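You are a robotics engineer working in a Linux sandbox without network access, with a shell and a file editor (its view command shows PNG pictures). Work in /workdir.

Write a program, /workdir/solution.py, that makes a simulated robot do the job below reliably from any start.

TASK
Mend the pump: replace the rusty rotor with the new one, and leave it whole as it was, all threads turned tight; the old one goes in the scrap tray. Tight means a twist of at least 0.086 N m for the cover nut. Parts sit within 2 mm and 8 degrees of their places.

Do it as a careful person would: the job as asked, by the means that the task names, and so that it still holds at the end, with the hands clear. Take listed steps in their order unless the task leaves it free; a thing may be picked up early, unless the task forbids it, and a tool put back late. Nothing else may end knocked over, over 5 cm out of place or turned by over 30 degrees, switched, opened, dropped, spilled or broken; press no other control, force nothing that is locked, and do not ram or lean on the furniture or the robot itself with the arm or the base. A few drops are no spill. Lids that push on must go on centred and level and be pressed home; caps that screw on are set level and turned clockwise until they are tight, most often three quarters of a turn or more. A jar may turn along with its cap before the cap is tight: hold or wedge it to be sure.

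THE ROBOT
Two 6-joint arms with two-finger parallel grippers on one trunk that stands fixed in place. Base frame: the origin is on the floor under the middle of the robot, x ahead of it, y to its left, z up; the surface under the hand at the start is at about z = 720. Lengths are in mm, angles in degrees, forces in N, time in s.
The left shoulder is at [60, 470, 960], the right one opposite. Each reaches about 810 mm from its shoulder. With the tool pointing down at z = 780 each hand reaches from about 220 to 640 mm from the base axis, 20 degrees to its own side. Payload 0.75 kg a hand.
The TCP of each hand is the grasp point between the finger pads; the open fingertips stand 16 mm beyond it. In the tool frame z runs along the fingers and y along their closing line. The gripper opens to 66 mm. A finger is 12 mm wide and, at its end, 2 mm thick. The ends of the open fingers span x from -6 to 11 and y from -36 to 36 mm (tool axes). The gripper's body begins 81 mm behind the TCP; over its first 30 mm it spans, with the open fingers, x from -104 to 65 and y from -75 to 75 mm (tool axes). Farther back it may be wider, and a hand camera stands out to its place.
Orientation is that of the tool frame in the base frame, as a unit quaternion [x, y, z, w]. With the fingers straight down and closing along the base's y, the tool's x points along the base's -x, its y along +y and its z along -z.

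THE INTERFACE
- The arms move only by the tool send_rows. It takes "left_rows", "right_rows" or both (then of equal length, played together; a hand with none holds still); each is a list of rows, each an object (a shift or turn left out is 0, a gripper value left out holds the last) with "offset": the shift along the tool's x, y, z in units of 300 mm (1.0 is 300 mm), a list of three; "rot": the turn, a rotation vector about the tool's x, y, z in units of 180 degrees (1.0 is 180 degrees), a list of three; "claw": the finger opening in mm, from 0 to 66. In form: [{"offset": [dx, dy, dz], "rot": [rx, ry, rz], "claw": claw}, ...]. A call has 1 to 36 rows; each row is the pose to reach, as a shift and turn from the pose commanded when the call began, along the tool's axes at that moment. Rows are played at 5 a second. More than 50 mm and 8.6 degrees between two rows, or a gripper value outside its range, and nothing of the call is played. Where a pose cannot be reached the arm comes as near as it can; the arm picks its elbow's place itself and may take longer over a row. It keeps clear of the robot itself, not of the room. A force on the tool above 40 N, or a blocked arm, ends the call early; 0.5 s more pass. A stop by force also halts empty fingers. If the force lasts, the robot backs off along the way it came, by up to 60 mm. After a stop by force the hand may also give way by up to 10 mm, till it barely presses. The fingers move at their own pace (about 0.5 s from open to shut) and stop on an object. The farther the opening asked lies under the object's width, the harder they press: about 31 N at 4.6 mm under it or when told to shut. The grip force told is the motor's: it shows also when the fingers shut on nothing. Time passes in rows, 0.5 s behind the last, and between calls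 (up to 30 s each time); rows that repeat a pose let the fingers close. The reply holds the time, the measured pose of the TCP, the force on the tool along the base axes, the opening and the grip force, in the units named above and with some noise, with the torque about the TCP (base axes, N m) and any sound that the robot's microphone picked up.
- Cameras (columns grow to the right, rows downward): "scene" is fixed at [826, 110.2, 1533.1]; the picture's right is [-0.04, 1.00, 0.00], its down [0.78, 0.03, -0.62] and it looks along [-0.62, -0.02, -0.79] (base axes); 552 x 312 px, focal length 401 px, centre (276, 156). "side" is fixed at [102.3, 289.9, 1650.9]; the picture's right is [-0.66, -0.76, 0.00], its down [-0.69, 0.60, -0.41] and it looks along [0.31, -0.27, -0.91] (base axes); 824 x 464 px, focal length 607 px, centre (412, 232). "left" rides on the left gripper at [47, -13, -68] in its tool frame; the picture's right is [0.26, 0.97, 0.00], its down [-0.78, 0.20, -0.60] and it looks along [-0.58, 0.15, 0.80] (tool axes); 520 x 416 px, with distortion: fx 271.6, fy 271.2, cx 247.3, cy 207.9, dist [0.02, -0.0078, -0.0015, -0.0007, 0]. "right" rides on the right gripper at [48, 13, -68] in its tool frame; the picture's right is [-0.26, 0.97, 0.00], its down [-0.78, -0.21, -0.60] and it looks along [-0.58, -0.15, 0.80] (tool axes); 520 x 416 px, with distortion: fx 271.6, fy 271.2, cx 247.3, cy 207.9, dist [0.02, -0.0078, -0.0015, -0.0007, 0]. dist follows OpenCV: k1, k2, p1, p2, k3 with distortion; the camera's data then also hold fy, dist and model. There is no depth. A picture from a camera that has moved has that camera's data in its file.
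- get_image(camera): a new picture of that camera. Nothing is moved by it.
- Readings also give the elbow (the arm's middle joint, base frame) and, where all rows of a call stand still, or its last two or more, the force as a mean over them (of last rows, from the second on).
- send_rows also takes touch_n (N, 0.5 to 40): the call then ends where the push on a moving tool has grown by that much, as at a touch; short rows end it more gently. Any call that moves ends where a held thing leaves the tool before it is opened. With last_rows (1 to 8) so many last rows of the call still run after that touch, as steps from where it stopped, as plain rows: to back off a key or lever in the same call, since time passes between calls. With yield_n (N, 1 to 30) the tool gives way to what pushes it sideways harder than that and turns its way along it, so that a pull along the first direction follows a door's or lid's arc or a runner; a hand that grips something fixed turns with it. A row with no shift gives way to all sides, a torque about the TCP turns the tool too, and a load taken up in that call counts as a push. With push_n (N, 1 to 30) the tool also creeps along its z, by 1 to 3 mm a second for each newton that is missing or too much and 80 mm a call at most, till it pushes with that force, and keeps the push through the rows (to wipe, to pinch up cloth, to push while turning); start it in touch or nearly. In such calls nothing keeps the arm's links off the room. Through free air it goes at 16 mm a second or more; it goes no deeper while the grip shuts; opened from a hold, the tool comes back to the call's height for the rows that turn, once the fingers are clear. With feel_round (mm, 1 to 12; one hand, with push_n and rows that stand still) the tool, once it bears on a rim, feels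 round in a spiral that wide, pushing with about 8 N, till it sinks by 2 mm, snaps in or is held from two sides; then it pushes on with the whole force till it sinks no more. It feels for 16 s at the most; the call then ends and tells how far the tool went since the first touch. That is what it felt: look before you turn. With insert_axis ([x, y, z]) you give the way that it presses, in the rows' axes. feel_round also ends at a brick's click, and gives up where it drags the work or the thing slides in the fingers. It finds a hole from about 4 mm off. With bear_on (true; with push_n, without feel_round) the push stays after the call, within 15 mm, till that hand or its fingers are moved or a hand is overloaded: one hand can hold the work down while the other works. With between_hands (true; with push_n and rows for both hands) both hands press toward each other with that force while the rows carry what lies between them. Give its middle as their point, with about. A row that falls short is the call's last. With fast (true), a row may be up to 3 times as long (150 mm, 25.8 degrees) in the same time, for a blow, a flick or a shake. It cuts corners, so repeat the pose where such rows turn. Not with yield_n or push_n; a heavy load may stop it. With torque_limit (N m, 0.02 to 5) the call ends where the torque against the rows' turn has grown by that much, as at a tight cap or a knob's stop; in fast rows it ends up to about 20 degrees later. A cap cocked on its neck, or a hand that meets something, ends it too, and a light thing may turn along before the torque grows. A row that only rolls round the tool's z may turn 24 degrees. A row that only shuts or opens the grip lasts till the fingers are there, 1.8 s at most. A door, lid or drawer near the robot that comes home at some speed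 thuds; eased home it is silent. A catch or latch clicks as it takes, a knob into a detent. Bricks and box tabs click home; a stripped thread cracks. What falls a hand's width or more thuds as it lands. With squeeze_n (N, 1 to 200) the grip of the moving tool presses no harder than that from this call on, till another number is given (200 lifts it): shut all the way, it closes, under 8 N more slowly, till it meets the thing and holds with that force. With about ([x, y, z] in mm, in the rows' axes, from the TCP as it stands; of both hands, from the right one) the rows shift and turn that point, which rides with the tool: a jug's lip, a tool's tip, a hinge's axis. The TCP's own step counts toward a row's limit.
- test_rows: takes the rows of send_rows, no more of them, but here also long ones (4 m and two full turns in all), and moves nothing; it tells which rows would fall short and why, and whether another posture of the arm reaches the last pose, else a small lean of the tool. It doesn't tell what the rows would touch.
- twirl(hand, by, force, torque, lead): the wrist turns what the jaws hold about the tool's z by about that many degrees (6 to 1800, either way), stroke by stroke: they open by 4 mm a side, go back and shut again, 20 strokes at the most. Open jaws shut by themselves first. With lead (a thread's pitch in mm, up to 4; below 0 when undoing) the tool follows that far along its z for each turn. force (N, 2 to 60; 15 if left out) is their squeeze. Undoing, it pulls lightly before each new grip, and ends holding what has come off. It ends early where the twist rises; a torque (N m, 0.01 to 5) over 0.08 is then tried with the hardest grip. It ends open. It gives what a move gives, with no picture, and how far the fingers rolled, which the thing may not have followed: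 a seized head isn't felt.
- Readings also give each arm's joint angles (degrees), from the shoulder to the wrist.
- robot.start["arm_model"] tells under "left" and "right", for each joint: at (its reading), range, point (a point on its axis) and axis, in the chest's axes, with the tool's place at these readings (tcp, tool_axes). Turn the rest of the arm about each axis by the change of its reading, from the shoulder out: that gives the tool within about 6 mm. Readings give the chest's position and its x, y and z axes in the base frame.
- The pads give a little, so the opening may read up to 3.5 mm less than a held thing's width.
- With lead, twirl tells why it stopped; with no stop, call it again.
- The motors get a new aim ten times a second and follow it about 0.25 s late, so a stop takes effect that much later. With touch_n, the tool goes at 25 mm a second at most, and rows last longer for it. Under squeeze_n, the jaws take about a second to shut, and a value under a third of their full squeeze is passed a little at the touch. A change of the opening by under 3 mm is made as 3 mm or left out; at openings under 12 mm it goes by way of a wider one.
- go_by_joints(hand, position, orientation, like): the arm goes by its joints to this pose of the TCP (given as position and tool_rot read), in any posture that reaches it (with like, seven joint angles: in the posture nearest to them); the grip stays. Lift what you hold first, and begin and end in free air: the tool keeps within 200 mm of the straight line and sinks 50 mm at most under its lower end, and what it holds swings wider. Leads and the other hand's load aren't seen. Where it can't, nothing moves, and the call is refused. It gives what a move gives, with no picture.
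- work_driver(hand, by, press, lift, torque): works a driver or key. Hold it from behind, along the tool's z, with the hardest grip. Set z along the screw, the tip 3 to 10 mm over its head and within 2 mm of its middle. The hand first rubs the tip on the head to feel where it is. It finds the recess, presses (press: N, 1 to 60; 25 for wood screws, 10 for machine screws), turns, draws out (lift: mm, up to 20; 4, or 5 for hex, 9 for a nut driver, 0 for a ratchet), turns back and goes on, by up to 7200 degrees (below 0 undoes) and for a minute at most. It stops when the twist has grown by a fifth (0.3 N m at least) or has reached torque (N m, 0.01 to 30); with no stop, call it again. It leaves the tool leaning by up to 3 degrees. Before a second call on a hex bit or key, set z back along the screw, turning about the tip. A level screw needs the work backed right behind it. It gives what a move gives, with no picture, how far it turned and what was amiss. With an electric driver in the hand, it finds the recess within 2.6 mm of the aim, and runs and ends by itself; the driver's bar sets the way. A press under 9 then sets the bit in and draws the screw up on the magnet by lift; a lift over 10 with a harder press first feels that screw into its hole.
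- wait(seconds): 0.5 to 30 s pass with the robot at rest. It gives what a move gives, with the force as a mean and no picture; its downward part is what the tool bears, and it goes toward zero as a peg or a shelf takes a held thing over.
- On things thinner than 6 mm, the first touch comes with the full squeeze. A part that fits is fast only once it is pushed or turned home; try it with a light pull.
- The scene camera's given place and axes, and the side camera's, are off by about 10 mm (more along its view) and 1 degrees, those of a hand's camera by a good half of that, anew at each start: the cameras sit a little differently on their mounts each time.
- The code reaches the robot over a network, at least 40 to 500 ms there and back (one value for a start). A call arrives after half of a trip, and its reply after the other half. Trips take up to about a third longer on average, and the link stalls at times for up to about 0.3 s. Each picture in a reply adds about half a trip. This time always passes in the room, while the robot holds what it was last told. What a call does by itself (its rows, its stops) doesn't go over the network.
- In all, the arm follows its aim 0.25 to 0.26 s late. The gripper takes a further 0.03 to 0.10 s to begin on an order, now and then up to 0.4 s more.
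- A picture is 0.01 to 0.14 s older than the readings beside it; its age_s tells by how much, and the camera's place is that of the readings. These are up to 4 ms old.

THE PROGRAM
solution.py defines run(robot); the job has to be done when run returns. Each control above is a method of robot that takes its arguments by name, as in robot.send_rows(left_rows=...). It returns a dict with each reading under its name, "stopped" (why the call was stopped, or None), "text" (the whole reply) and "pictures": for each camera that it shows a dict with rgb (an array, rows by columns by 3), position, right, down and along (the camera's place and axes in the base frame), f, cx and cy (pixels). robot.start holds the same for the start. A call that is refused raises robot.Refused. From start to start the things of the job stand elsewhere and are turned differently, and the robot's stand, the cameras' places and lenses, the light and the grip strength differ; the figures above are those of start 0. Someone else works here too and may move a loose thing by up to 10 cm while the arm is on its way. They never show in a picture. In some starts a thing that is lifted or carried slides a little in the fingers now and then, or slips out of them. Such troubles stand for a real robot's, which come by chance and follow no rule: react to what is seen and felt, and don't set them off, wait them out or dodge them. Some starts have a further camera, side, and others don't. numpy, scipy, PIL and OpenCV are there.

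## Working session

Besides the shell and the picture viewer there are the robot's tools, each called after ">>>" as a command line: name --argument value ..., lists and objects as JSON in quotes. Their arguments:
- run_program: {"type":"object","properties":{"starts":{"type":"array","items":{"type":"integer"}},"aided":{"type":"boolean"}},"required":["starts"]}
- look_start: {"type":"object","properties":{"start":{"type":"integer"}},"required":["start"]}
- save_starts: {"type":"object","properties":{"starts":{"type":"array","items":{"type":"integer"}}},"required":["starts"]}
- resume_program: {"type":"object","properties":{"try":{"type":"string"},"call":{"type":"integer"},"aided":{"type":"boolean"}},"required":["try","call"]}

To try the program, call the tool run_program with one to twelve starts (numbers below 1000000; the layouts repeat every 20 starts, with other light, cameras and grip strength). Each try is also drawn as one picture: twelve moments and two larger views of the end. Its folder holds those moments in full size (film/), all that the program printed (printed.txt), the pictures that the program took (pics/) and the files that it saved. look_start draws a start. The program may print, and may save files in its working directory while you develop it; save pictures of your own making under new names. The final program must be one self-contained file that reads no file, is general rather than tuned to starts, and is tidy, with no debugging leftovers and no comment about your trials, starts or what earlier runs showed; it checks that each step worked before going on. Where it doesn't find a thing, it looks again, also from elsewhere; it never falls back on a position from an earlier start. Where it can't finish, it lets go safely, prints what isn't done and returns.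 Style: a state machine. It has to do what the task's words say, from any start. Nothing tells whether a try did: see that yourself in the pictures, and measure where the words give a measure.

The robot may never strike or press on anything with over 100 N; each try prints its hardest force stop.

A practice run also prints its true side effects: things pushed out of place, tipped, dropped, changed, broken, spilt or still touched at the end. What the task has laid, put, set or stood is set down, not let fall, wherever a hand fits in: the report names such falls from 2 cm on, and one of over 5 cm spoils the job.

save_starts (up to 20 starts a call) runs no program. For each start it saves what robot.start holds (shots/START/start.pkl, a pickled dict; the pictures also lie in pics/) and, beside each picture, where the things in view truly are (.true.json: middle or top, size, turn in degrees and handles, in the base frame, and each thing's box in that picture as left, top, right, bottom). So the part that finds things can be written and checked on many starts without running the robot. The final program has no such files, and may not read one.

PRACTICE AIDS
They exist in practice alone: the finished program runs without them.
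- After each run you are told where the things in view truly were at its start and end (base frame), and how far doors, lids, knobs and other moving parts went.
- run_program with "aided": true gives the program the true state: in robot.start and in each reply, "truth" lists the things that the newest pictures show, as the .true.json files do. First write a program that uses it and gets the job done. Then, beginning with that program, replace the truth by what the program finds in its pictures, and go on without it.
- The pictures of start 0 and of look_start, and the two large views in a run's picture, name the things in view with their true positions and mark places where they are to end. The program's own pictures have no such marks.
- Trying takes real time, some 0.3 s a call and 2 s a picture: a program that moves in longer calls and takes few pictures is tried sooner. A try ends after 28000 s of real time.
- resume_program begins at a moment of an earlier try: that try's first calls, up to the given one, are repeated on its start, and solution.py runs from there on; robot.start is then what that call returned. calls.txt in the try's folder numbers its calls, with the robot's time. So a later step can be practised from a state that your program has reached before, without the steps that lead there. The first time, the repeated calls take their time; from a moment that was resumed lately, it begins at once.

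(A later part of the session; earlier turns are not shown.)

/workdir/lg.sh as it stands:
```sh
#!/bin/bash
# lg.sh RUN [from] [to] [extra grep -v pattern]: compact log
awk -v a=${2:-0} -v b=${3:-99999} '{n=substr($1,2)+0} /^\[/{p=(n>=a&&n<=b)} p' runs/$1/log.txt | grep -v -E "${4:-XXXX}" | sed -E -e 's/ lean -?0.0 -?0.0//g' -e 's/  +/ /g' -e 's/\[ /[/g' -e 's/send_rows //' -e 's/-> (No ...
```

View /workdir/runs/044_start164/film.png

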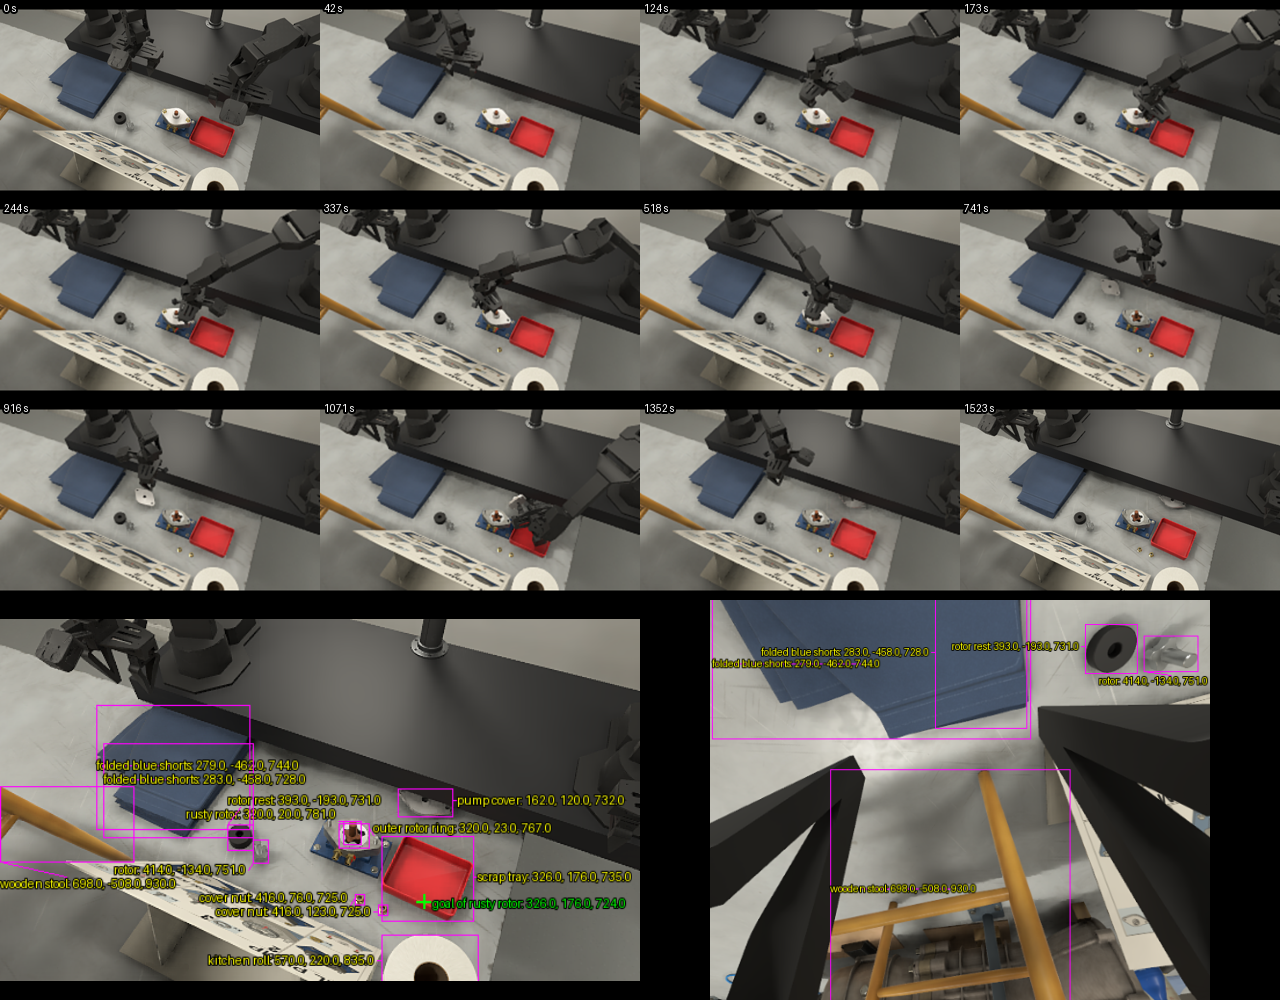

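```bash
cd /workdir && W=230 ./lg.sh 044_start164 288 304 "posefit|  fit| \. " ; echo ......; W=230 ./lg.sh 044_start164 304 381 "posefit|  fit| \. |merit|props" | cut -c1-210
```

```text
[288 518s] correct right <-0.0 2.4 80.6 yaw 90 v> at <-0.2 2.0 79.0 yaw 90 lean 0.1 0.3 v> press -0.20
[289 519s] correct right <-0.0 2.4 80.6 yaw 90 v> at <-0.6 2.1 78.5 yaw 90 lean 0.1 0.2 v> press -2.52
[290 520s] correct right <-0.0 2.4 80.6 yaw 90 v> at <-0.6 2.3 78.9 yaw 90 lean 0.1 0.1 v> press -2.66
[291 521s] correct right <-0.0 2.4 80.6 yaw 90 v> at <-0.3 2.4 80.0 yaw 90 lean 0.0 0.1 v> press -2.68
[291 521s] settle right <-0.0 2.4 80.6 yaw 90 v> 0.80 1.40 at <-0.3 2.4 80.0 yaw 90 lean 0.0 0.1 v> press -2.68
[292 523s] grip right cover <0.0 2.3 26.6 yaw 90 v> -> None
[293 525s] correct right <-0.2 2.4 87.4 yaw 90 lean 0.1 0.0 v> at <-0.2 1.9 84.3 yaw 90 lean -0.0 -0.1 v> press -2.72
[294 526s] correct right <-0.2 2.4 91.3 yaw 90 lean 0.1 0.0 v> at <-0.6 1.8 88.1 yaw 90 lean 0.1 -0.1 v> press -2.96
[295 528s] correct right <-0.2 2.4 95.1 yaw 90 lean 0.1 0.0 v> at <-0.0 2.2 95.5 yaw 90 lean -0.1 -0.3 v> press -2.86
[296 530s] correct right <-0.2 2.4 102.5 yaw 90 lean 0.1 0.0 v> at <-0.6 1.3 99.9 yaw 90 v> press -3.12
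[297 532s] correct right <-0.2 2.4 106.9 yaw 90 lean 0.1 0.0 v> at <0.1 2.5 107.2 yaw 90 lean -0.2 -0.5 v> press -2.98
[298 534s] correct right <-0.2 2.4 114.2 yaw 90 lean 0.1 0.0 v> at <-0.1 2.6 114.2 yaw 90 lean -0.2 -0.7 v> press -2.90
[299 535s] correct right <-0.2 2.4 121.2 yaw 90 lean 0.1 0.0 v> at <-0.1 2.8 120.1 yaw 90 lean -0.3 -0.6 v> press -3.13
[300 537s] correct right <-0.2 2.4 127.1 yaw 90 lean 0.1 0.0 v> at <0.1 3.9 129.6 yaw 90 lean -0.7 -1.0 v> press -2.80
[300 537s] lift right 42 28 at <0.1 3.9 129.6 yaw 90 lean -0.7 -1.0 v> press -2.80
[301 537s] TRUTH outer rotor ring [0. 3. 47.] y-90.0 t0; pump cover [0. 1. 116.] y-90.0 t1
[301 537s] sight cover [view301] [0.70 0.30 2.50 0.50 4 1.50] [12 8 5 3 2 2] array(3, 3) [<0.5 2.0 103.2 yaw 0 lean -0.8 -1.0> <0.5 2.0 96.2 yaw 0 lean -0.8 -1.0> <0.5 2.0 103.2 yaw -8 lean -0.8 -1.0> <0.5 2.0 103.2 yaw 8 lean -0.
[301 537s] sight_held right -> view301
[301 537s] take right cover <0.0 2.3 26.6 yaw 90 v> -> None
[302 541s] SAYS stopped in row 8 (right hand): the held thing left the tool; the commanded pose is now the measured one
[302 541s] move right <-28.6 -157.4 130.1 yaw 45 lean -0.3 0.1 v> 12 None TROUBLE the cover slipped out of the fingers
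[302 541s] travel right <-28.6 -157.4 60.2 yaw 45 lean -0.3 0.1 v> TROUBLE the cover slipped out of the fingers
[302 541s] set_down right <-30.0 -159.0 0.0 yaw -45> TROUBLE the cover slipped out of the fingers
[302 541s] take_cover_off TROUBLE the cover slipped out of the fingers
[302 541s] === STATE recover
[304 544s] move right <-15.9 -86.2 134.5 yaw 65 lean -0.6 0.1 v> 8 at <-15.9 -86.0 134.9 yaw 65 lean -0.7 -0.0 v> press -2.09
[304 544s] recover -> check
[304 544s] === STATE check
......
[304 544s] move right <-15.9 -86.2 134.5 yaw 65 lean -0.6 0.1 v> 8 at <-15.9 -86.0 134.9 yaw 65 lean -0.7 -0.0 v> press -2.09
[304 544s] recover -> check
[304 544s] === STATE check
[306 547s] roll right 87.52 at <-15.7 -85.7 135.8 yaw 153 lean -0.7 -0.2 v> press -0.99
[307 550s] move right <0.0 0.0 170.0 yaw -165 v> 20 66 at <0.2 -0.0 168.3 yaw -165 v> press -0.12
[307 550s] travel right <0.0 0.0 170.0 yaw -165 v> 66 -> None
[308 550s] TRUTH pump cover [-69. -75. 12.] y-130.0 t180
[309 552s] roll right -90 at <0.0 1.0 169.2 yaw 106 lean 0.1 -0.1 v> press -0.28
[311 555s] roll right -90 at <-0.0 0.9 168.3 yaw 16 lean 0.1 -0.1 v> press -0.29
[313 557s] roll right -90 at <-0.6 0.5 168.0 yaw -74 lean 0.2 0.1 v> press -0.35
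[314 557s] look_round right [0 0 170] -> [view308 view310 view312 view314]
[314 557s] is_gone scrap tray [view308 view310 view312 view314] -> False
[314 557s] is_gone new rotor [view308 view310 view312 view314] -> False
[314 557s] is_gone nut [view308 view310 view312 view314] -> False
[314 557s] is_gone nut [view308 view310 view312 view314] -> False
[314 557s] find cover [view308 view310 view312 view314] -> True
[315 579s] move right <-68.3 -74.8 165.0 yaw -72 v> 20 66 at <-67.5 -73.8 164.5 yaw -72 lean -0.0 0.2 v> press -2.52
[315 579s] travel right <-68.3 -74.8 165.0 yaw -72 v> 66 -> None
[317 582s] roll right 90 at <-67.9 -74.1 165.6 yaw 18 lean -0.2 -0.1 v> press -2.14
[319 584s] roll right 90 at <-68.2 -74.6 165.6 yaw 108 lean -0.2 0.0 v> press -2.09
[321 587s] roll right 90 at <-68.5 -75.2 166.2 yaw -162 lean -0.3 0.0 v> press -1.95
[322 587s] look_round right [-68.28 -74.85 165. ] -> [view316 view318 view320 view322]
[322 587s] find cover [view316 view318 view320 view322] 25 -> True
[322 587s] seek cover [view308 view310 view312 view314] -> [view316 view318 view320 view322]
[322 587s] note_seated cover -> None
[322 587s] check -> turn_over
[322 587s] === STATE turn_over
[322 587s] route Room [right left] cover [[<-23.3 -150.0 55.5 yaw 90 lean 70.0 0.0> 14.12] [<-68.3 -150.0 55.5 yaw 90 lean 70.0 0.0> 14.16] [<-86.3 -105.0 55.5 yaw 90 lean 70.0 0.0> 14.44] [<-41.3 -186.0 55.5 y
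[323 603s] roll right -102.55 at <-68.8 -74.6 168.5 yaw 96 lean -0.4 -0.3 v> press -1.63
[324 605s] move right <-49.9 -86.1 92.3 yaw 50 lean 12.6 15.2 v> 20 None at <-51.6 -85.5 91.1 yaw 50 lean 12.4 15.4 v> press -0.07
[325 607s] move right <-49.9 -86.1 67.4 yaw 50 lean 12.6 15.2 v> 20 39.30 at <-51.7 -86.3 66.2 yaw 50 lean 12.8 15.7 v> press -0.34
[325 607s] travel right <-49.9 -86.1 67.4 yaw 50 lean 12.6 15.2 v> 39.30 -> None
[326 607s] sight cover [view326] [4 4 0.10 0.10 0.10 8] [12 8 5 3 2 2] guesses=[<-68.5 -75.6 24.0 yaw 140 v> <-68.5 -75.6 24.0 yaw 155 v> <-68.5 -75.6 24.0 yaw 125 v> <-68.5 -75.6 24.0 yaw 110 v>] -> True
[326 607s] sight_loose cover view326 [12 8 5 3 2 2] -> True
[327 610s] move right <-50.5 -86.3 47.5 yaw 50 lean 12.7 15.2 v> 3 at <-51.5 -86.5 46.8 yaw 50 lean 12.8 15.4 v> press -0.11
[328 610s] sight cover [view328] [4 4 0.10 0.10 0.10 8] [6 4 2 2] guesses=[<-69.1 -75.8 24.1 yaw 140 v> <-69.1 -75.8 24.1 yaw 155 v> <-69.1 -75.8 24.1 yaw 125 v> <-69.1 -75.8 24.1 yaw 110 v>] -> True
[328 610s] sight_loose cover view328 [6 4 2 2] -> True
[329 612s] move right <-50.3 -86.3 35.2 yaw 50 lean 12.7 15.2 v> 3 at <-50.7 -85.7 37.1 yaw 50 lean 12.7 15.4 v> press 0.04
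[330 612s] sight cover [view330] [4 4 0.10 0.10 0.10 8] -> True
[330 612s] reach_for right cover <21.0 -3.8 -11.2 yaw 90 lean 0.0 20.0> -> None
[331 614s] correct right <-50.6 -86.3 35.3 yaw 50 lean 12.7 15.1 v> at <-49.9 -84.6 36.4 yaw 50 lean 12.5 15.1 v> press 0.09
[332 615s] correct right <-50.6 -86.3 35.3 yaw 50 lean 12.7 15.1 v> at <-49.0 -84.0 35.3 yaw 50 lean 12.6 14.7 v> press 0.07
[333 616s] correct right <-50.6 -86.3 35.3 yaw 50 lean 12.7 15.1 v> at <-49.7 -85.0 35.7 yaw 50 lean 12.7 15.0 v> press -0.91
[334 618s] correct right <-50.6 -86.3 35.3 yaw 50 lean 12.7 15.1 v> at <-50.6 -86.5 35.8 yaw 50 lean 12.8 15.1 v> press -0.77
[334 618s] settle right <-50.6 -86.3 35.3 yaw 50 lean 12.7 15.1 v> 0.80 1.40 at <-50.6 -86.5 35.8 yaw 50 lean 12.8 15.1 v> press -0.77
[335 619s] grip right cover <21.0 -3.8 -11.2 yaw 90 lean 0.0 20.0> -> None
[336 622s] move right <-51.2 -87.1 57.5 yaw 50 lean 13.0 15.3 v> 3 at <-51.4 -89.0 52.9 yaw 50 lean 13.1 15.8 v> press -2.69
[337 622s] TRUTH pump cover [-70. -78. 27.] y-132.0 t175
[337 622s] sight cover [view337] [0.70 0.30 2.50 0.50 4 1.50] [12 8 5 3 2 2] array(3, 3) [<-69.4 -77.8 39.5 yaw 140 lean 0.1 0.5 v> <-69.4 -77.8 39.5 yaw 148 lean 0.1 0.5 v> <-69.4 -77.8 39.5 yaw 132 lean 0.1 0
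[337 622s] sight_held right -> view337
[337 622s] take right cover <21.0 -3.8 -11.2 yaw 90 lean 0.0 20.0> -> None
[338 624s] move right <-51.4 -89.0 110.1 yaw 50 lean 13.1 15.8 v> 12 None at <-51.6 -90.1 105.2 yaw 50 lean 13.3 16.2 v> press -2.68
[339 628s] move right <-59.7 -168.4 110.1 yaw -43 lean 15.4 -15.4 v> 12 None at <-59.8 -167.8 109.4 yaw -42 lean 15.5 -15.1 v> press -2.18
[340 630s] move right <-59.7 -168.4 71.8 yaw -43 lean 15.4 -15.4 v> 12 None at <-59.5 -167.6 72.2 yaw -42 lean 15.4 -15.2 v> press -0.09
[340 630s] travel right <-59.7 -168.4 71.8 yaw -43 lean 15.4 -15.4 v> -> None
[341 630s] TRUTH pump cover [-48. -147. 46.] y135.0 t176
[341 630s] sight cover [view341] [0.70 0.30 2.50 0.50 4 1.50] [12 8 5 3 2 2] array(3, 3) [<-47.9 -149.1 58.5 yaw 46 lean -0.1 0.1 v> <-47.9 -149.1 58.5 yaw 54 lean -0.1 0.1 v> <-47.9 -149.1 58.5 yaw 38 lean -0.
[341 630s] sight_held right -> view341
[342 633s] move right <-58.8 -169.4 48.1 yaw -42 lean 16.5 -16.5 v> 4 at <-58.0 -169.4 47.3 yaw -42 lean 16.4 -16.6 v> press -0.14
[343 633s] TRUTH pump cover [-46. -148. 21.] y135.0 t178
[343 633s] sight cover [view343] [0.70 0.30 2.50 0.50 4 1.50] [12 8 5 3 2 2] array(3, 3) [<-47.1 -149.9 33.3 yaw 45 lean -0.1 -0.1 v> <-47.1 -149.9 33.3 yaw 53 lean -0.1 -0.1 v> <-47.1 -149.9 33.3 yaw 37 lean -
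[343 633s] sight_held right -> view343
[344 636s] move right <-58.7 -169.5 41.1 yaw -42 lean 16.6 -16.7 v> 2 at <-59.8 -170.7 39.0 yaw -42 lean 17.0 -16.3 v> press -0.34
[345 637s] correct right <-58.7 -169.5 36.0 yaw -42 lean 16.6 -16.7 v> 0.00 at <-57.9 -168.3 38.4 yaw -42 lean 16.9 -16.6 v> press 0.12
[346 639s] correct right <-58.7 -169.5 35.4 yaw -42 lean 16.6 -16.7 v> 0.00 at <-56.3 -166.6 37.9 yaw -42 lean 16.3 -17.0 v> press 0.36
[347 640s] correct right <-58.7 -169.5 36.4 yaw -42 lean 16.6 -16.7 v> 0.25 at <-58.5 -169.2 37.6 yaw -42 lean 17.2 -16.4 v> press 0.52
[347 640s] lower right <-58.7 -169.5 28.1 yaw -42 lean 16.6 -16.7 v> across=3 at <-58.5 -169.2 37.6 yaw -42 lean 17.2 -16.4 v> press 0.52
[348 640s] TRUTH pump cover [-47. -148. 12.] y135.0 t180
[348 640s] sight cover [view348] [0.70 0.30 2.50 0.50 4 1.50] [12 8 5 3 2 2] array(3, 3) [<-47.9 -149.6 23.4 yaw 45 lean 0.5 0.2 v> <-47.9 -149.6 23.4 yaw 53 lean 0.5 0.2 v> <-47.9 -149.6 23.4 yaw 37 lean 0.5 0
[348 640s] sight_held right -> view348
[348 640s] touch_down right <-48.0 -150.0 24.1 yaw 45 v> -> None
[349 642s] relax right 0.50 at <-58.6 -169.1 37.7 yaw -42 lean 17.2 -16.5 v> press -0.51
[351 645s] move right <-58.3 -169.7 55.3 yaw -42 lean 17.2 -16.3 v> 4 at <-58.1 -169.3 55.1 yaw -42 lean 17.2 -16.2 v> press -2.04
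[351 645s] let_go right -> None
[352 645s] sight cover [view352] [4 4 0.10 0.10 0.10 8] [6 4 2 2] guesses=[<-47.7 -149.3 24.1 yaw 45 v> <-47.7 -149.3 24.1 yaw 60 v> <-47.7 -149.3 24.1 yaw 30 v> <-47.7 -149.3 24.1 yaw 15 v>] -> True
[352 645s] sight_loose cover view352 -> True
[352 645s] set_down right <-48.0 -150.0 24.1 yaw 45 v> -> None
[352 645s] route Room [right left] cover [[<-23.3 -150.0 55.5 yaw 90 lean 70.0 0.0> 14.12] [<-68.3 -150.0 55.5 yaw 90 lean 70.0 0.0> 14.16] [<-86.3 -105.0 55.5 yaw 90 lean 70.0 0.0> 14.44] [<-41.3 -186.0 55.5 y
[352 645s] arrange cover [[<-23.3 -150.0 55.5 yaw 90 lean 70.0 0.0> 14.12] [<-68.3 -150.0 55.5 yaw 90 lean 70.0 0.0> 14.16] [<-86.3 -105.0 55.5 yaw 90 lean 70.0 0.0> 14.44] [<-41.3 -186.0 55.5 yaw 90 lean 70.0 
[353 648s] move right <-57.4 -169.2 65.5 yaw -45 lean 27.0 -27.1 v> 20 39.30 at <-55.9 -168.8 65.2 yaw -44 lean 26.7 -27.1 v> press -0.02
[353 648s] travel right <-57.4 -169.2 65.5 yaw -45 lean 27.0 -27.1 v> 39.30 -> None
[354 648s] sight cover [view354] [4 4 0.10 0.10 0.10 8] [12 8 5 3 2 2] guesses=[<-47.8 -149.1 24.1 yaw 45 v> <-47.8 -149.1 24.1 yaw 60 v> <-47.8 -149.1 24.1 yaw 30 v> <-47.8 -149.1 24.1 yaw 15 v>] -> True
[354 648s] sight_loose cover view354 [12 8 5 3 2 2] -> True
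[355 651s] move right <-57.7 -169.1 45.5 yaw -45 lean 27.0 -27.0 v> 3 at <-57.7 -169.0 44.8 yaw -45 lean 27.1 -26.8 v> press -0.17
[356 651s] sight cover [view356] [4 4 0.10 0.10 0.10 8] [6 4 2 2] guesses=[<-48.1 -149.0 24.1 yaw 45 v> <-48.1 -149.0 24.1 yaw 60 v> <-48.1 -149.0 24.1 yaw 30 v> <-48.1 -149.0 24.1 yaw 15 v>] -> True
[356 651s] sight_loose cover view356 [6 4 2 2] -> True
[357 653s] move right <-57.9 -169.3 33.3 yaw -45 lean 27.0 -27.0 v> 3 at <-58.2 -169.3 33.3 yaw -45 lean 27.3 -26.8 v> press -0.09
[358 653s] sight cover [view358] [4 4 0.10 0.10 0.10 8] -> True
[358 653s] reach_for right cover <21.0 -7.4 -9.2 yaw 90 lean 0.0 40.0> -> None
[358 653s] settle right <-57.8 -169.4 33.3 yaw -45 lean 27.0 -27.1 v> 0.80 1.40 at <-58.2 -169.3 33.3 yaw -45 lean 27.3 -26.8 v> press -0.09
[359 655s] grip right cover <21.0 -7.4 -9.2 yaw 90 lean 0.0 40.0> -> None
[360 657s] move right <-57.0 -168.2 53.9 yaw -44 lean 27.1 -27.1 v> 3 at <-55.8 -168.0 52.6 yaw -44 lean 26.8 -27.1 v> press -2.09
[361 657s] TRUTH pump cover [-45. -145. 30.] y137.0 t179
[361 657s] sight cover [view361] [0.70 0.30 2.50 0.50 4 1.50] [12 8 5 3 2 2] array(3, 3) [<-45.9 -148.2 42.9 yaw 45 lean -0.3 0.1 v> <-45.9 -148.2 42.9 yaw 53 lean -0.3 0.1 v> <-45.9 -148.2 42.9 yaw 37 lean -0.
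[361 657s] sight_held right -> view361
[361 657s] take right cover <21.0 -7.4 -9.2 yaw 90 lean 0.0 40.0> -> None
[361 657s] easiest right [[<-23.3 -150.0 55.5 yaw 90 lean 70.0 0.0> 14.12] [<-68.3 -150.0 55.5 yaw 90 lean 70.0 0.0> 14.16] [<-86.3 -105.0 55.5 yaw 90 lean 70.0 0.0> 14.44] [<-41.3 -186.0 55.5 yaw 90 lean 70.0 
[362 661s] move right <-55.8 -168.0 154.9 yaw -44 lean 26.8 -27.1 v> 12 None at <-55.2 -168.4 153.2 yaw -45 lean 26.5 -27.1 v> press -2.02
[363 664s] roll right 150.65 at <-54.3 -168.3 155.4 yaw 100 lean 26.7 -26.7 v> press -1.98
[364 666s] move right <-60.6 -107.5 154.9 yaw 132 lean 40.2 -39.6 v> 12 None at <-60.0 -108.2 153.5 yaw 133 lean 40.1 -39.1 v> press 0.04
[365 668s] move right <-60.6 -107.5 87.2 yaw 132 lean 40.2 -39.6 v> 12 None at <-61.5 -108.3 85.7 yaw 133 lean 40.3 -39.3 v> press -0.03
[365 668s] travel right <-60.6 -107.5 87.2 yaw 132 lean 40.2 -39.6 v> -> None
[366 669s] correct right <-60.6 -107.5 82.7 yaw 132 lean 40.2 -39.6 v> 0.00 at <-59.2 -106.6 82.7 yaw 133 lean 40.0 -39.4 v> press -0.15
[367 671s] correct right <-60.6 -107.5 79.7 yaw 132 lean 40.2 -39.6 v> 0.00 at <-60.0 -107.2 79.2 yaw 132 lean 40.0 -39.5 v> press -0.17
[368 672s] correct right <-60.6 -107.5 76.2 yaw 132 lean 40.2 -39.6 v> 0.00 at <-61.0 -107.8 75.7 yaw 132 lean 40.1 -39.4 v> press -0.13
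[369 674s] correct right <-60.6 -107.5 72.7 yaw 132 lean 40.2 -39.6 v> 0.00 at <-61.0 -107.9 72.8 yaw 132 lean 40.2 -39.4 v> press -0.08
[370 675s] correct right <-60.6 -107.5 69.8 yaw 132 lean 40.2 -39.6 v> 0.00 at <-60.8 -107.8 69.1 yaw 132 lean 40.2 -39.4 v> press -0.23
[371 676s] correct right <-60.6 -107.5 66.1 yaw 132 lean 40.2 -39.6 v> 0.00 at <-59.6 -107.3 65.5 yaw 132 lean 39.9 -39.5 v> press -0.08
[372 678s] correct right <-60.6 -107.5 62.5 yaw 132 lean 40.2 -39.6 v> 0.00 at <-59.6 -107.4 63.4 yaw 132 lean 39.9 -39.4 v> press 0.06
[373 679s] correct right <-60.6 -107.5 60.4 yaw 132 lean 40.2 -39.6 v> 0.00 at <-59.2 -106.8 63.2 yaw 132 lean 39.8 -39.7 v> press 0.37
[374 680s] correct right <-60.6 -107.5 60.2 yaw 132 lean 40.2 -39.6 v> 0.25 at <-59.1 -106.5 63.1 yaw 132 lean 40.2 -39.5 v> press 0.35
[375 682s] correct right <-60.6 -107.5 60.1 yaw 132 lean 40.2 -39.6 v> 0.25 at <-60.2 -106.8 62.6 yaw 131 lean 40.5 -39.5 v> press 0.39
[376 683s] correct right <-60.6 -107.5 59.6 yaw 132 lean 40.2 -39.6 v> 0.00 at <-60.2 -106.8 62.5 yaw 131 lean 40.5 -39.5 v> press 0.60
[377 684s] correct right <-60.6 -107.5 59.5 yaw 132 lean 40.2 -39.6 v> 0.25 at <-59.9 -107.0 62.3 yaw 131 lean 40.4 -39.6 v> press 0.83
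[377 684s] lower right <-60.6 -107.5 59.2 yaw 132 lean 40.2 -39.6 v> across=3 at <-59.9 -107.0 62.3 yaw 131 lean 40.4 -39.6 v> press 0.83
[378 686s] relax right at <-59.8 -107.1 62.2 yaw 131 lean 40.4 -39.6 v> press -1.05
[380 694s] move right <-1.1 -165.0 108.1 yaw 131 lean 40.3 -39.6 v> 3 at <-1.3 -164.4 106.7 yaw 132 lean 40.2 -39.4 v> press -2.05
[381 697s] move right <-1.3 -164.4 146.7 yaw 132 lean 40.2 -39.4 v> 5 at <-0.3 -164.4 145.8 yaw 132 lean 39.9 -39.4 v> press -2.02
[381 697s] turn_over -> check
[381 697s] === STATE check
```

```bash
cd /workdir && cat src/c_arm.py
```

```text
# ---------------------------------------------------------------- an arm with its hand camera

UPPER_ARM = np.array([59.55, 0.0, 300.0])
FOREARM = 300.0
HAND = 199.7
JOINT_LOW = np.array([-170, -100, 22, -170, -100, -172])
JOINT_HIGH = np.array([170, 69, 175, 170, 124, 172])
BEARING = np.array([0, 1, 0.5, 0, 0, 0])


class Arm:
    """Moves one hand in the bench frame, though its joints are soft, sticky and misread.

    The calibration holds six joint offsets, a shift of the arm's foot, and the shift and turn of
    the camera on its mount. Every sight of the pump or the fingers refines it.
    """

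    def __init__(self, robot, name):
        self.robot, self.name = robot, name
        self.sign = -1 if name == "left" else 1
        start = robot.start
        self.shoulder = np.add(start["arm_model"][name]["point"][1], np.round(start["chest position"]))
        self._read(start)
        self.command, self.command_known = self._forward(self.joints), False
        self.mount = inverse(self.command) @ View(start["pictures"][name]).camera
        self.held, self.grip = None, None
        self.set_bench(pose())

    def set_bench(self, bench):
        """Work in this frame from now on, with a fresh calibration."""
        self.base = inverse(bench)
        self.calibration = np.zeros(15)
        self.doubt = spread([4, 0.7, 1, 3, 3, 4], [30, 30, 10], [8] * 3, [0.7] * 3)

    # Kinematics and readings

    def _forward(self, joints):
        axes = turn_z(self.sign * joints[0]) @ turn_y(joints[1])
        place = self.shoulder + axes @ UPPER_ARM
        axes = axes @ turn_y(joints[2])
        place = place + axes[:, 2] * FOREARM
        axes = axes @ turn_z(self.sign * joints[3]) @ turn_y(joints[4]) @ turn_z(self.sign * joints[5])
        return pose(place + axes[:, 2] * HAND, axes)

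    def _backward(self, tool):
        """The joint angles for a pose, or for each of a stack of poses."""
        x, y, z = (tool[..., :3, 3] - HAND * tool[..., :3, 2] - self.shoulder).T
        upper, crank = norm(UPPER_ARM), np.arctan2(UPPER_ARM[0], UPPER_ARM[2])
        bend = np.arccos(np.clip((x * x + y * y + z * z - upper ** 2 - FOREARM ** 2) / (2 * upper * FOREARM), -1, 1))
        lean = np.arctan2(np.hypot(x, y), z) - np.arctan2(FOREARM * np.sin(bend), upper + FOREARM * np.cos(bend))
        swing = np.arctan2(y, x)
        forearm = Rotation.from_euler("ZY", np.array([swing, lean + bend]).T)
        rest = (forearm.inv().as_matrix() @ tool[..., :3, :3]).T
        return np.degrees([self.sign * swing, lean - crank, bend + crank,
                           self.sign * np.arctan2(rest[2, 1], rest[2, 0]), np.arccos(np.clip(rest[2, 2], -1, 1)),
                           self.sign * np.arctan2(rest[1, 2], -rest[0, 2])]).T

    def _slopes(self, joints):
        here = self._forward(joints)
        return np.array([difference(self._forward(joints + step), here) for step in np.eye(6) * 1e-3]).T * 1e3

    def _read(self, reply):
        """Take in a reply; the tool's pose sharpens the coarsely rounded joint angles."""
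        self.reply = {key: value for key, value in reply.items() if key != "pictures"}
        joints = np.delete(reply[self.name + "_joint angles"], 2)
        tool = pose(reply[self.name + "_position"], Rotation.from_quat(reply[self.name + "_tool_rot"]).as_matrix())
        slopes = self._slopes(joints)
        error = difference(tool, self._forward(joints))
        self.joints = joints + np.linalg.solve(slopes.T @ slopes + 4 * np.eye(6), slopes.T @ error)
        self.opening = reply[self.name + "_width"]
        self.pull, self.twist = -reply[self.name + "_contact_force"][2], reply[self.name + "_torque"][2]

    def _tool(self, calibration, joints):
        return pose(calibration[6:9]) @ self.base @ self._forward(joints + calibration[:6])

    def _lens(self, calibration):
        return nudged(self.mount, calibration[9:])

    @property
    def tool(self):
        """Where the tool truly is."""
        return self._tool(self.calibration, self.joints)

    def joints_for(self, goal):
        return wrap(self._backward(inverse(pose(self.calibration[6:9]) @ self.base) @ goal) - self.calibration[:6])

    def reaches(self, goal, spare=0.0):
        joints = self.joints_for(goal)
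        return np.all((joints > JOINT_LOW + spare) & (joints < JOINT_HIGH - spare * (np.arange(6) == 5)), axis=-1)

    def within_reach(self, goal):
        """The pose drawn toward the shoulder, and off the wrist's stop, as far as needed."""
        inward = unit((apply(self.base, self.shoulder) - goal[:3, 3]) * [1, 1, 0])
        for _ in range(100):
            if self.joints_for(goal)[2] < JOINT_LOW[2] + 8:
                goal = pose(5 * inward) @ goal
        excess = self.joints_for(goal)[5] - np.clip(self.joints_for(goal)[5], JOINT_LOW[5] + 1, JOINT_HIGH[5] - 1)
        return turned(goal, -self.sign * excess)

    def roll_left(self, way, tool=None):
        """How far the wrist can roll on, counter-clockwise for way 1 and clockwise for -1."""
        return JOINT_HIGH[5] + way * self.sign * (self.joints if tool is None else self.joints_for(tool))[5]

    def upright(self, place, yaw=0.0):
        """The tool pointing down at a place, turned by yaw from the robot's forward direction."""
        return pose(place, turn_z(yaw + yaw_of(self.base)) @ DOWN)

    # Motion

    def _friction(self, joints):
        """How far each joint sags from its command, and half the band in which it sticks."""
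        tool = self._forward(joints)
        sag = 0.00285 * norm((tool[:3, 3] - self.shoulder)[:2])
        return np.array([0, sag, 0.42, 0, 0, 0]), np.array([0.1, 0.42 + sag / 2, 0.33, 0.1, 0.1, 0.15])

    def _play(self, changes, opening=None, **options):
        """Shift and turn the command in its own axes, row by row; tells whether all rows ran."""
        rows = [{"offset": (row[:3] / 300).tolist(), "rot": (row[3:] / 180).tolist()} for row in changes]
        if opening is not None:
            rows[0]["claw"] = float(np.clip(opening, 0, 66))
        self._read(self.robot.send_rows(**{self.name + "_rows": rows}, **options))
        self.command = self.command @ nudged(pose(), changes[-1])
        ran = not self.reply["stopped"] and "out of reach" not in self.reply["text"]
        if not ran:
            self.command = self._forward(self.joints - 0.75 * self._friction(self.joints)[0])
            self.command_known = False
        if self.held and not -3.5 < self.opening - self.held.hold.width < 6:
            part = self.release()
            part.lost, part.dropped, part.seated = True, True, False
            raise Trouble(f"the {part.name} slipped out of the fingers")
        return ran

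    def _send(self, path, **options):
        """Command the poses of these joint angles in turn; the first is neared in steps if it is far."""
        def change_to(joints):
            return difference(inverse(self.command) @ self._forward(joints), pose())

        first = change_to(path[0])
        steps = int(max(norm(first[:3]) / 49, norm(first[3:]) / 8.5)) + 1
        near = steps == 1 or self._play(np.outer(np.arange(1, steps) / steps, first))
        return near and self._play([change_to(joints) for joints in path], **options)

    def _aim(self, joints, course):
        """The command under which the arm, moving on this course, has these joint angles."""
        sag, band = self._friction(joints)
        return joints - sag + band * np.clip(course / 0.15, -1, 1)

    def roll(self, angle, pace=20.0, **options):
        """Turn the wrist alone, counter-clockwise as seen from behind the hand."""
        angles = np.r_[np.linspace(0, angle, int(abs(angle) / pace) + 2)[1:], angle]
        return self._play(np.outer(angles, [0, 0, 0, 0, 0, -1]), **options)

    def anchor(self):
        """In free air, replace a command that a stop has left unknown by a known one."""
        if self.command_known:
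            return
        joints = self._aim(self.joints, 0)
        command = self._forward(joints)
        with suppress(self.robot.Refused):
            self._read(self.robot.go_by_joints(
                hand=self.name, position=command[:3, 3].tolist(), like=np.insert(joints, 2, 0).tolist(),
                orientation=Rotation.from_matrix(command[:3, :3]).as_quat().tolist()))
            self.command, self.command_known = command, not self.reply["stopped"]

    def move(self, goal, pace=20.0, opening=None):
        """Go straight to a pose, to within a few millimetres, by pace mm a row."""
        if not self.reaches(goal):
            raise Trouble(f"the {self.name} hand can't reach that far")
        twist = self.sign * (self.joints[5] - self.joints_for(goal)[5])
        going = abs(twist) < 100 or self.roll(twist - 40 * np.sign(twist))
        start = self.tool
        change = difference(goal, start)
        count = int(max(norm(change[:3]) / pace, norm(change[3:]) / 6)) + 1
        path = np.array([self.joints_for(nudged(start, change * share)) for share in np.linspace(0, 1, count + 1)])
        aims = [self._aim(joints, course * count) for joints, course in zip(path[1:], np.diff(path, axis=0))]
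        for first in range(0, count, 35):
            piece = aims[first:first + 35]
            going = going and self._send(piece + piece[-1:], opening=opening)
        if not going:
            raise Trouble(f"the {self.name} hand was stopped on its way")

    def correct(self, goal, press=0.0):
        """One feedback step toward a near pose, stepping over each joint's sticking band.

        With press, shoulder and elbow don't steer but bear down by that many degrees more.
        """
        weights = np.array([3, 3, 0 if press else 3, 1.5, 1.5, 4])
        slopes = self._slopes(self.joints) * weights[:, None] * (BEARING * press == 0)
        error = difference(self._forward(self.joints_for(goal)), self._forward(self.joints))
        step = np.linalg.solve(slopes.T @ slopes + 2 * np.eye(6), slopes.T @ (error * weights))
        sag, band = self._friction(self.joints)
        command = self._backward(self.command)
        slack = np.maximum(band - np.sign(step) * (command + sag - self.joints), 0)
        command += slack * np.clip(step / [0.04, 0.15, 0.15, 0.15, 0.1, 0.2], -1, 1) ** 3 + press * BEARING
        shares = np.r_[np.linspace(0, 1, int(abs(error[2]) / 2) + 2)[1:], 1]
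        if not self._send(command + 0.85 * np.outer(shares, step)):
            raise Trouble(f"the {self.name} hand was stopped")

    def settle(self, goal, across=0.5, height=1.5, tries=10):
        """Correct until the tool rests at the goal, or on something; tells whether it is at the goal."""
        for attempt in range(tries):
            error, leeway = difference(goal, self.tool), 1 + max(attempt - 3, 0) / 6
            if max(norm(error[:2]) / across, abs(error[2]) / height, norm(error[3:]) / 1.2) < leeway:
                return True
            if self.pressing() > 1:
                break
            self.correct(goal)
        return False

    def lift(self, height, pull, step=7.0):
        """Creep straight up, pulling with at most so many newtons; tells whether the hand got there."""
        start = self.tool
        for _ in range(int(2 * height / step) + 8):
            risen = self.tool[2, 3] - start[2, 3]
            if risen > height or self.pull > pull:
                break
            self.correct(raised(start, risen + step))
        return risen > height

    def lower(self, goal, step=3.0, across=0.7):
        """Creep straight down to the goal; tells whether something bore the hand before that."""
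        stuck = 0
        for _ in range(50):
            error = difference(goal, self.tool)
            if error[2] > -0.7 or stuck >= 3:
                break
            drop = min(step if norm(error[:2]) < across else 1.5, -error[2])
            self.correct(raised(goal, -error[2] - drop), 0.25 * bool(stuck))
            sunk = goal[2, 3] - self.tool[2, 3] - error[2]
            if sunk < 1.3 and self.pull < -9:
                stuck += 2
            else:
                stuck = stuck + 1 if sunk < 0.4 and (stuck or self.pressing() > 0) else 0
        return stuck >= 3

    def wiggle(self, radius, twist):
        """Circle once with the fingertips, twisting to and fro, under the push that the hand has."""
        command, phases = self._backward(self.command), np.arange(12) * np.pi / 6
        slopes = np.linalg.pinv(self._slopes(self.joints) * (BEARING == 0))
        changes = np.zeros((14, 6))
        changes[:12, :2], changes[:12, 5] = circle(radius, corners=12), twist * np.sin(2 * phases)
        self._send(command + changes @ slopes.T)

    def pressing(self):
        """By how many degrees the shoulder's command bears down beyond its sticking band."""
        return self._backward(self.command)[1] - self._aim(self.joints, 1)[1]

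    def relax(self, push=0.0):
        """Centre each joint in its sticking band; a push of 1 or -1 just about sinks or lifts the hand."""
        self._send([self._aim(self.joints, 0) + push * self._friction(self.joints)[1] * (BEARING > 0)])

    def jaws(self, opening):
        """Set the fingers; a stop halts them, so the order is then given once more."""
        if not any(self._play(np.zeros((3, 6)), opening) for _ in range(2)):
            raise Trouble(f"the {self.name} fingers were stopped")

    def release(self):
        """Count the held part as left where it is now, and give it."""
        part, self.held = self.held, None
        part.pose = self.tool @ self.grip
        return part

    # Sight

    def _camera(self, view, calibration):
        return self._tool(calibration, view.joints) @ self._lens(calibration)

    def look(self):
        view = View(self.robot.get_image(camera=self.name)["pictures"][self.name])
        view.joints = self.joints
        view.camera = self._camera(view, self.calibration)
        view.maps["free"] = view.beside(finger_bulk(self.opening), 2, self._lens(self.calibration))
        return view

    def sight_fingers(self):
        """Find the camera's place on the hand from the fingers at three openings."""
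        shots = []
        for opening in (20, 42, 66):
            self.jaws(opening)
            view = View(self.robot.get_image(camera=self.name)["pictures"][self.name])
            shots.append((view, fingers(self.opening, colour="dark"), self._lens))
        shifts = grid(np.arange(-18, 19, 1.5), np.arange(-18, 19, 1.5), np.arange(-28, 29, 4)) @ self.mount[:3, :3].T
        contrast = 0
        for view, solids, _ in shots:
            dark = cv2.GaussianBlur((view.maps["value"] < 90).astype(np.float32), (0, 0), 2)
            for _, points, outward, _ in visible_edges(view, solids, self.mount):
                for side in (-1, 1):
                    probes = (points + 2 * side * outward)[::4] - shifts[:, None]
                    contrast = contrast - side * view.sample(dark, view.project(probes, self.mount)).sum(1)
        guess = np.r_[self.calibration[:9], shifts[np.argmax(contrast)], 0, 0, 0]
        fit = Fit(shots, self.calibration, self.doubt, (10, 6, 3, 2), guess)
        if fit.score > 0.6:
            self.calibration, self.doubt = fit.values, fit.covariance
        return fit.score > 0.6

    def sight_pump(self, view, solids, search=0):
        """Refine the calibration on the pump, sought up to search mm from where it should be."""
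        shots = [(view, solids, functools.partial(self._camera, view))]
        doubt = self.doubt + spread([0, 0.02, 0.03, 0.08, 0.08, 0.1], [0.25] * 3, [0] * 6)
        fits = [Fit(shots, self.calibration, doubt, (8, 4, 2, 2))]
        steps = np.arange(-search, search + 1, 2.5)
        shifts = grid(steps, steps, [0])
        for roll in np.arange(-search, search + 1, 30) / 5 if search else ():
            guess = self.calibration + roll * np.eye(15)[5]
            view.camera = self._camera(view, guess)
            guess[6:9] -= shifts[pump_likeness(view, shifted_poses(shifts)).argmax()]
            fits.append(Fit(shots, self.calibration, doubt, (16, 12, 8, 8, 5, 3, 2, 2), guess))
        fit = max(fits, key=lambda fit: fit.hits * fit.score)
        found = fit.score > 0.5 and fit.hits > 50
        if found:
            self.calibration, self.doubt = fit.values, fit.covariance
        view.camera = self._camera(view, self.calibration)
        return found

    def recalibrate(self, views, solids, calibration, doubt):
        """Begin anew from an earlier calibration, and fit it to all views at once; tells whether they agree."""
        shots = [(view, solids, functools.partial(self._camera, view)) for view in views]
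        fit = Fit(shots, calibration, doubt, (8, 5, 3, 2, 2), self.calibration)
        self.calibration, self.doubt = fit.values, fit.covariance
        for view in views:
            view.camera = self._camera(view, self.calibration)
        return fit.score > 0.65
```

```bash
cd /workdir && W=200 ./lg.sh 044_start164 381 634 "posefit|  fit| \. |merit|props|correct|roll |sight_loose|sight cover|is_gone|look_round|travel|sight_held| move |route|arrange" | cut -c1-170
```

```text
[381 697s] turn_over -> check
[381 697s] === STATE check
[383 701s] TRUTH outer rotor ring [0. 3. 47.] y-90.0 t0; pump cover [-114. -170. 12.] y68.0 t180
[389 709s] find cover [view383 view385 view387 view389] -> True
[397 749s] find cover [view391 view393 view395 view397] 25 -> False
[399 777s] TRUTH outer rotor ring [0. 3. 47.] y-90.0 t0
[405 785s] find cover [view399 view401 view403 view405 view383 view385] -> True
[409 819s] TRUTH outer rotor ring [0. 3. 47.] y-90.0 t0
[413 824s] find cover [view407 view409 view411 view413] 25 -> True
[413 824s] seek cover [view383 view385 view387 view389] -> [view407 view409 view411 view413]
[413 824s] note_seated cover -> None
[413 824s] check -> turn_over
[413 824s] === STATE turn_over
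[413 824s] === STATE recover
[415 841s] recover -> check
[415 841s] === STATE check
[417 844s] TRUTH outer rotor ring [0. 3. 47.] y-90.0 t0
[423 851s] check -> push_clear
[423 851s] === STATE push_clear
[423 851s] push Room [right left] cover -> [right <-115.4 -171.0 34.3 yaw -180 lean 15.0 -0.0 v> <-55.4 -171.0 34.3 yaw -180 lean 15.0 -0.0 v>]
[433 872s] settle right <-115.4 -171.0 34.3 yaw -180 lean 15.0 -0.0 v> 1.50 at <-114.3 -169.4 35.0 yaw -180 lean 14.9 -0.4 v> press 0.54
[435 883s] push_clear -> check
[435 883s] === STATE check
[437 886s] TRUTH outer rotor ring [0. 3. 47.] y-90.0 t0; pump cover [-57. -167. 12.] y68.0 t180
[443 893s] find cover [view437 view439 view441 view443] -> True
[447 919s] TRUTH outer rotor ring [0. 3. 47.] y-90.0 t0
[451 924s] find cover [view445 view447 view449 view451] 25 -> True
[451 924s] seek cover [view437 view439 view441 view443] -> [view445 view447 view449 view451]
[451 924s] note_seated cover -> None
[451 924s] check -> turn_over
[451 924s] === STATE turn_over
[453 945s] park right -> None
[456 954s] sight cover [view456] [4 4 0.10 0.10 0.10 8] [12 8 5 3 2 2] guesses=[<-57.0 -167.4 24.0 yaw -23 v> <-57.0 -167.4 24.0 yaw -8 v> <-57.0 -167.4 24.0 yaw -38 v> <
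[458 957s] sight cover [view458] [4 4 0.10 0.10 0.10 8] [6 4 2 2] guesses=[<-55.3 -164.3 23.9 yaw -21 v> <-55.3 -164.3 23.9 yaw -6 v> <-55.3 -164.3 23.9 yaw -36 v> <-55.3
[460 959s] TRUTH pump cover [-55. -173. 12.] y68.0 t180
[460 959s] sight cover [view460] [4 4 0.10 0.10 0.10 8] -> False
[460 959s] reach_for left cover <-21.0 7.7 -8.9 yaw 90 lean -0.0 -40.0> -> None
[463 965s] settle left <-33.2 -164.8 32.8 yaw -112 lean 13.7 36.7 v> 0.80 1.40 -> False at <-30.1 -167.7 41.2 yaw -111 lean 13.4 37.7 v> press 1.45
[465 967s] relax left -0.50 at <-28.7 -167.4 41.6 yaw -111 lean 13.3 37.8 v> press -2.01
[468 970s] TRUTH pump cover [-55. -173. 12.] y67.0 t180
[468 970s] sight cover [view468] [4 4 0.10 0.10 0.10 8] [6 4 2 2] guesses=[<-55.5 -164.3 23.9 yaw -22 lean -0.1 -0.0 v> <-55.5 -164.3 23.9 yaw -7 lean -0.1 -0.0 v> <-55.5
[468 970s] grip left cover <-21.0 7.7 -8.9 yaw 90 lean -0.0 -40.0> TROUBLE the fingers missed the cover
[468 970s] take left cover <-21.0 7.7 -8.9 yaw 90 lean -0.0 -40.0> TROUBLE the fingers missed the cover
[468 970s] turn_over TROUBLE the fingers missed the cover
[468 970s] === STATE recover
[470 976s] recover -> check
[470 976s] === STATE check
[478 987s] check -> turn_over
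[478 987s] === STATE turn_over
[482 997s] sight cover [view482] [4 4 0.10 0.10 0.10 8] [12 8 5 3 2 2] guesses=[<-55.5 -164.3 23.9 yaw -22 lean -0.1 -0.0 v> <-55.5 -164.3 23.9 yaw -7 lean -0.1 -0.0 v> <
[484 1000s] sight cover [view484] [4 4 0.10 0.10 0.10 8] [6 4 2 2] guesses=[<-54.1 -170.6 23.9 yaw -21 lean -0.1 -0.0 v> <-54.1 -170.6 23.9 yaw -6 lean -0.1 -0.0 v> <-54.
[486 1002s] TRUTH pump cover [-54. -179. 12.] y67.0 t180
[486 1002s] sight cover [view486] [4 4 0.10 0.10 0.10 8] -> False
[486 1002s] reach_for left cover <-21.0 7.7 -8.9 yaw 90 lean -0.0 -40.0> -> None
[489 1009s] settle left <-31.9 -171.4 32.9 yaw -112 lean 13.6 36.6 v> 0.80 1.40 -> False at <-28.8 -174.2 41.3 yaw -111 lean 13.7 37.6 v> press 1.27
[491 1011s] relax left -0.50 at <-28.8 -173.6 41.2 yaw -111 lean 13.8 37.3 v> press -2.08
[494 1014s] TRUTH pump cover [-55. -178. 12.] y67.0 t180
[494 1014s] sight cover [view494] [4 4 0.10 0.10 0.10 8] [6 4 2 2] guesses=[<-54.2 -170.8 23.9 yaw -22 lean -0.1 -0.0 v> <-54.2 -170.8 23.9 yaw -7 lean -0.1 -0.0 v> <-54.
[498 1022s] settle left <-31.6 -175.0 32.9 yaw -111 lean 13.4 36.7 v> 0.80 1.40 -> False at <-26.8 -177.5 41.5 yaw -111 lean 13.0 37.7 v> press 1.23
[500 1024s] relax left -0.50 at <-25.7 -176.4 41.7 yaw -112 lean 13.0 37.8 v> press -1.92
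[503 1028s] sight cover [view503] [4 4 0.10 0.10 0.10 8] [6 4 2 2] guesses=[<-53.9 -174.6 23.9 yaw -21 lean -0.2 -0.1 v> <-53.9 -174.6 23.9 yaw -6 lean -0.2 -0.1 v> <-53.
[506 1034s] settle left <-31.7 -179.0 32.9 yaw -112 lean 13.6 36.6 v> 0.80 1.40 -> False at <-25.2 -180.7 41.3 yaw -112 lean 12.8 38.4 v> press 1.09
[508 1036s] relax left -0.50 at <-23.2 -183.3 47.6 yaw -113 lean 12.7 38.8 v> press -2.13
[511 1040s] TRUTH pump cover [-57. -184. 12.] y67.0 t180
[511 1040s] sight cover [view511] [4 4 0.10 0.10 0.10 8] [6 4 2 2] guesses=[<-54.1 -178.3 23.9 yaw -22 lean -0.2 -0.0 v> <-54.1 -178.3 23.9 yaw -7 lean -0.2 -0.0 v> <-54.
[515 1048s] settle left <-33.5 -183.6 32.8 yaw -113 lean 14.2 36.3 v> 0.80 1.40 -> False at <-32.7 -184.7 37.0 yaw -114 lean 13.5 38.2 v> press 1.33
[516 1049s] relax left -0.50 at <-32.6 -184.1 37.1 yaw -114 lean 13.3 38.5 v> press -1.63
[517 1050s] grip left cover <-21.0 7.7 -8.9 yaw 90 lean -0.0 -40.0> -> None
[519 1052s] TRUTH pump cover [-54. -178. 27.] y55.0 t179
[519 1052s] sight cover [view519] [0.70 0.30 2.50 0.50 4 1.50] [12 8 5 3 2 2] array(3, 3) [<-53.8 -180.1 38.9 yaw -22 lean -0.4 -0.3 v> <-53.8 -180.1 38.9 yaw -14 lean -0
[519 1052s] take left cover <-21.0 7.7 -8.9 yaw 90 lean -0.0 -40.0> -> None
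[519 1052s] easiest left [[<-23.3 -150.0 55.5 yaw 90 lean 70.0 0.0> 14.12] [<-59.3 -168.0 55.5 yaw 90 lean 70.0 0.0> 14.30] [<-95.3 -15.0 55.5 yaw 90 lean 70.0 0.0> 14.42
[530 1076s] lower left <-86.9 81.8 58.9 yaw 56 lean 44.8 32.2 v> across=3 at <-85.1 80.6 60.3 yaw 55 lean 44.3 32.8 v> press 0.29
[531 1077s] relax left at <-85.3 80.9 60.0 yaw 54 lean 44.2 32.9 v> press -1.01
[534 1089s] turn_over -> check
[534 1089s] === STATE check
[536 1092s] TRUTH pump cover [-96. 51. 12.] y87.0 t180
[542 1100s] find cover [view536 view538 view540 view542] -> True
[550 1129s] find cover [view544 view546 view548 view550] 25 -> True
[550 1129s] seek cover [view536 view538 view540 view542] -> [view544 view546 view548 view550]
[550 1129s] note_seated cover -> None
[550 1129s] check -> turn_over
[550 1129s] === STATE turn_over
[550 1129s] === STATE recover
[552 1160s] recover -> check
[552 1160s] === STATE check
[560 1170s] check -> push_clear
[560 1170s] === STATE push_clear
[560 1170s] push Room [right left] cover -> [left <-97.9 51.4 33.1 yaw -180 lean 15.0 -0.0 v> <-97.9 111.4 33.1 yaw -180 lean 15.0 -0.0 v>]
[564 1181s] settle left <-97.9 51.4 33.1 yaw -180 lean 15.0 -0.0 v> 1.50 at <-96.9 50.5 31.7 yaw 180 lean 14.9 0.4 v> press -2.33
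[566 1192s] push_clear -> check
[566 1192s] === STATE check
[568 1194s] TRUTH pump cover [-158. 100. 12.] y88.0 t180
[574 1202s] find cover [view568 view570 view572 view574] -> True
[576 1239s] park left -> None
[585 1254s] find cover [view579 view581 view583 view585] 25 -> False
[587 1289s] park right -> None
[596 1304s] find cover [view590 view592 view594 view596 view568 view570] -> False
[598 1341s] park left -> None
[603 1350s] TRUTH outer rotor ring [0. 3. 47.] y-90.0 t0
[607 1354s] find cover [view601 view603 view605 view607 view590 view592] -> False
[609 1391s] park right -> None
[618 1404s] find cover [view612 view614 view616 view618 view601 view603] -> False
[626 1445s] find cover [view620 view622 view624 view626 view612 view614] -> False
[634 1485s] find cover [view628 view630 view632 view634 view620 view622] -> False
[634 1485s] seek cover [view568 view570 view572 view574] -> []
[634 1485s] check -> finish
[634 1485s] === STATE finish
```

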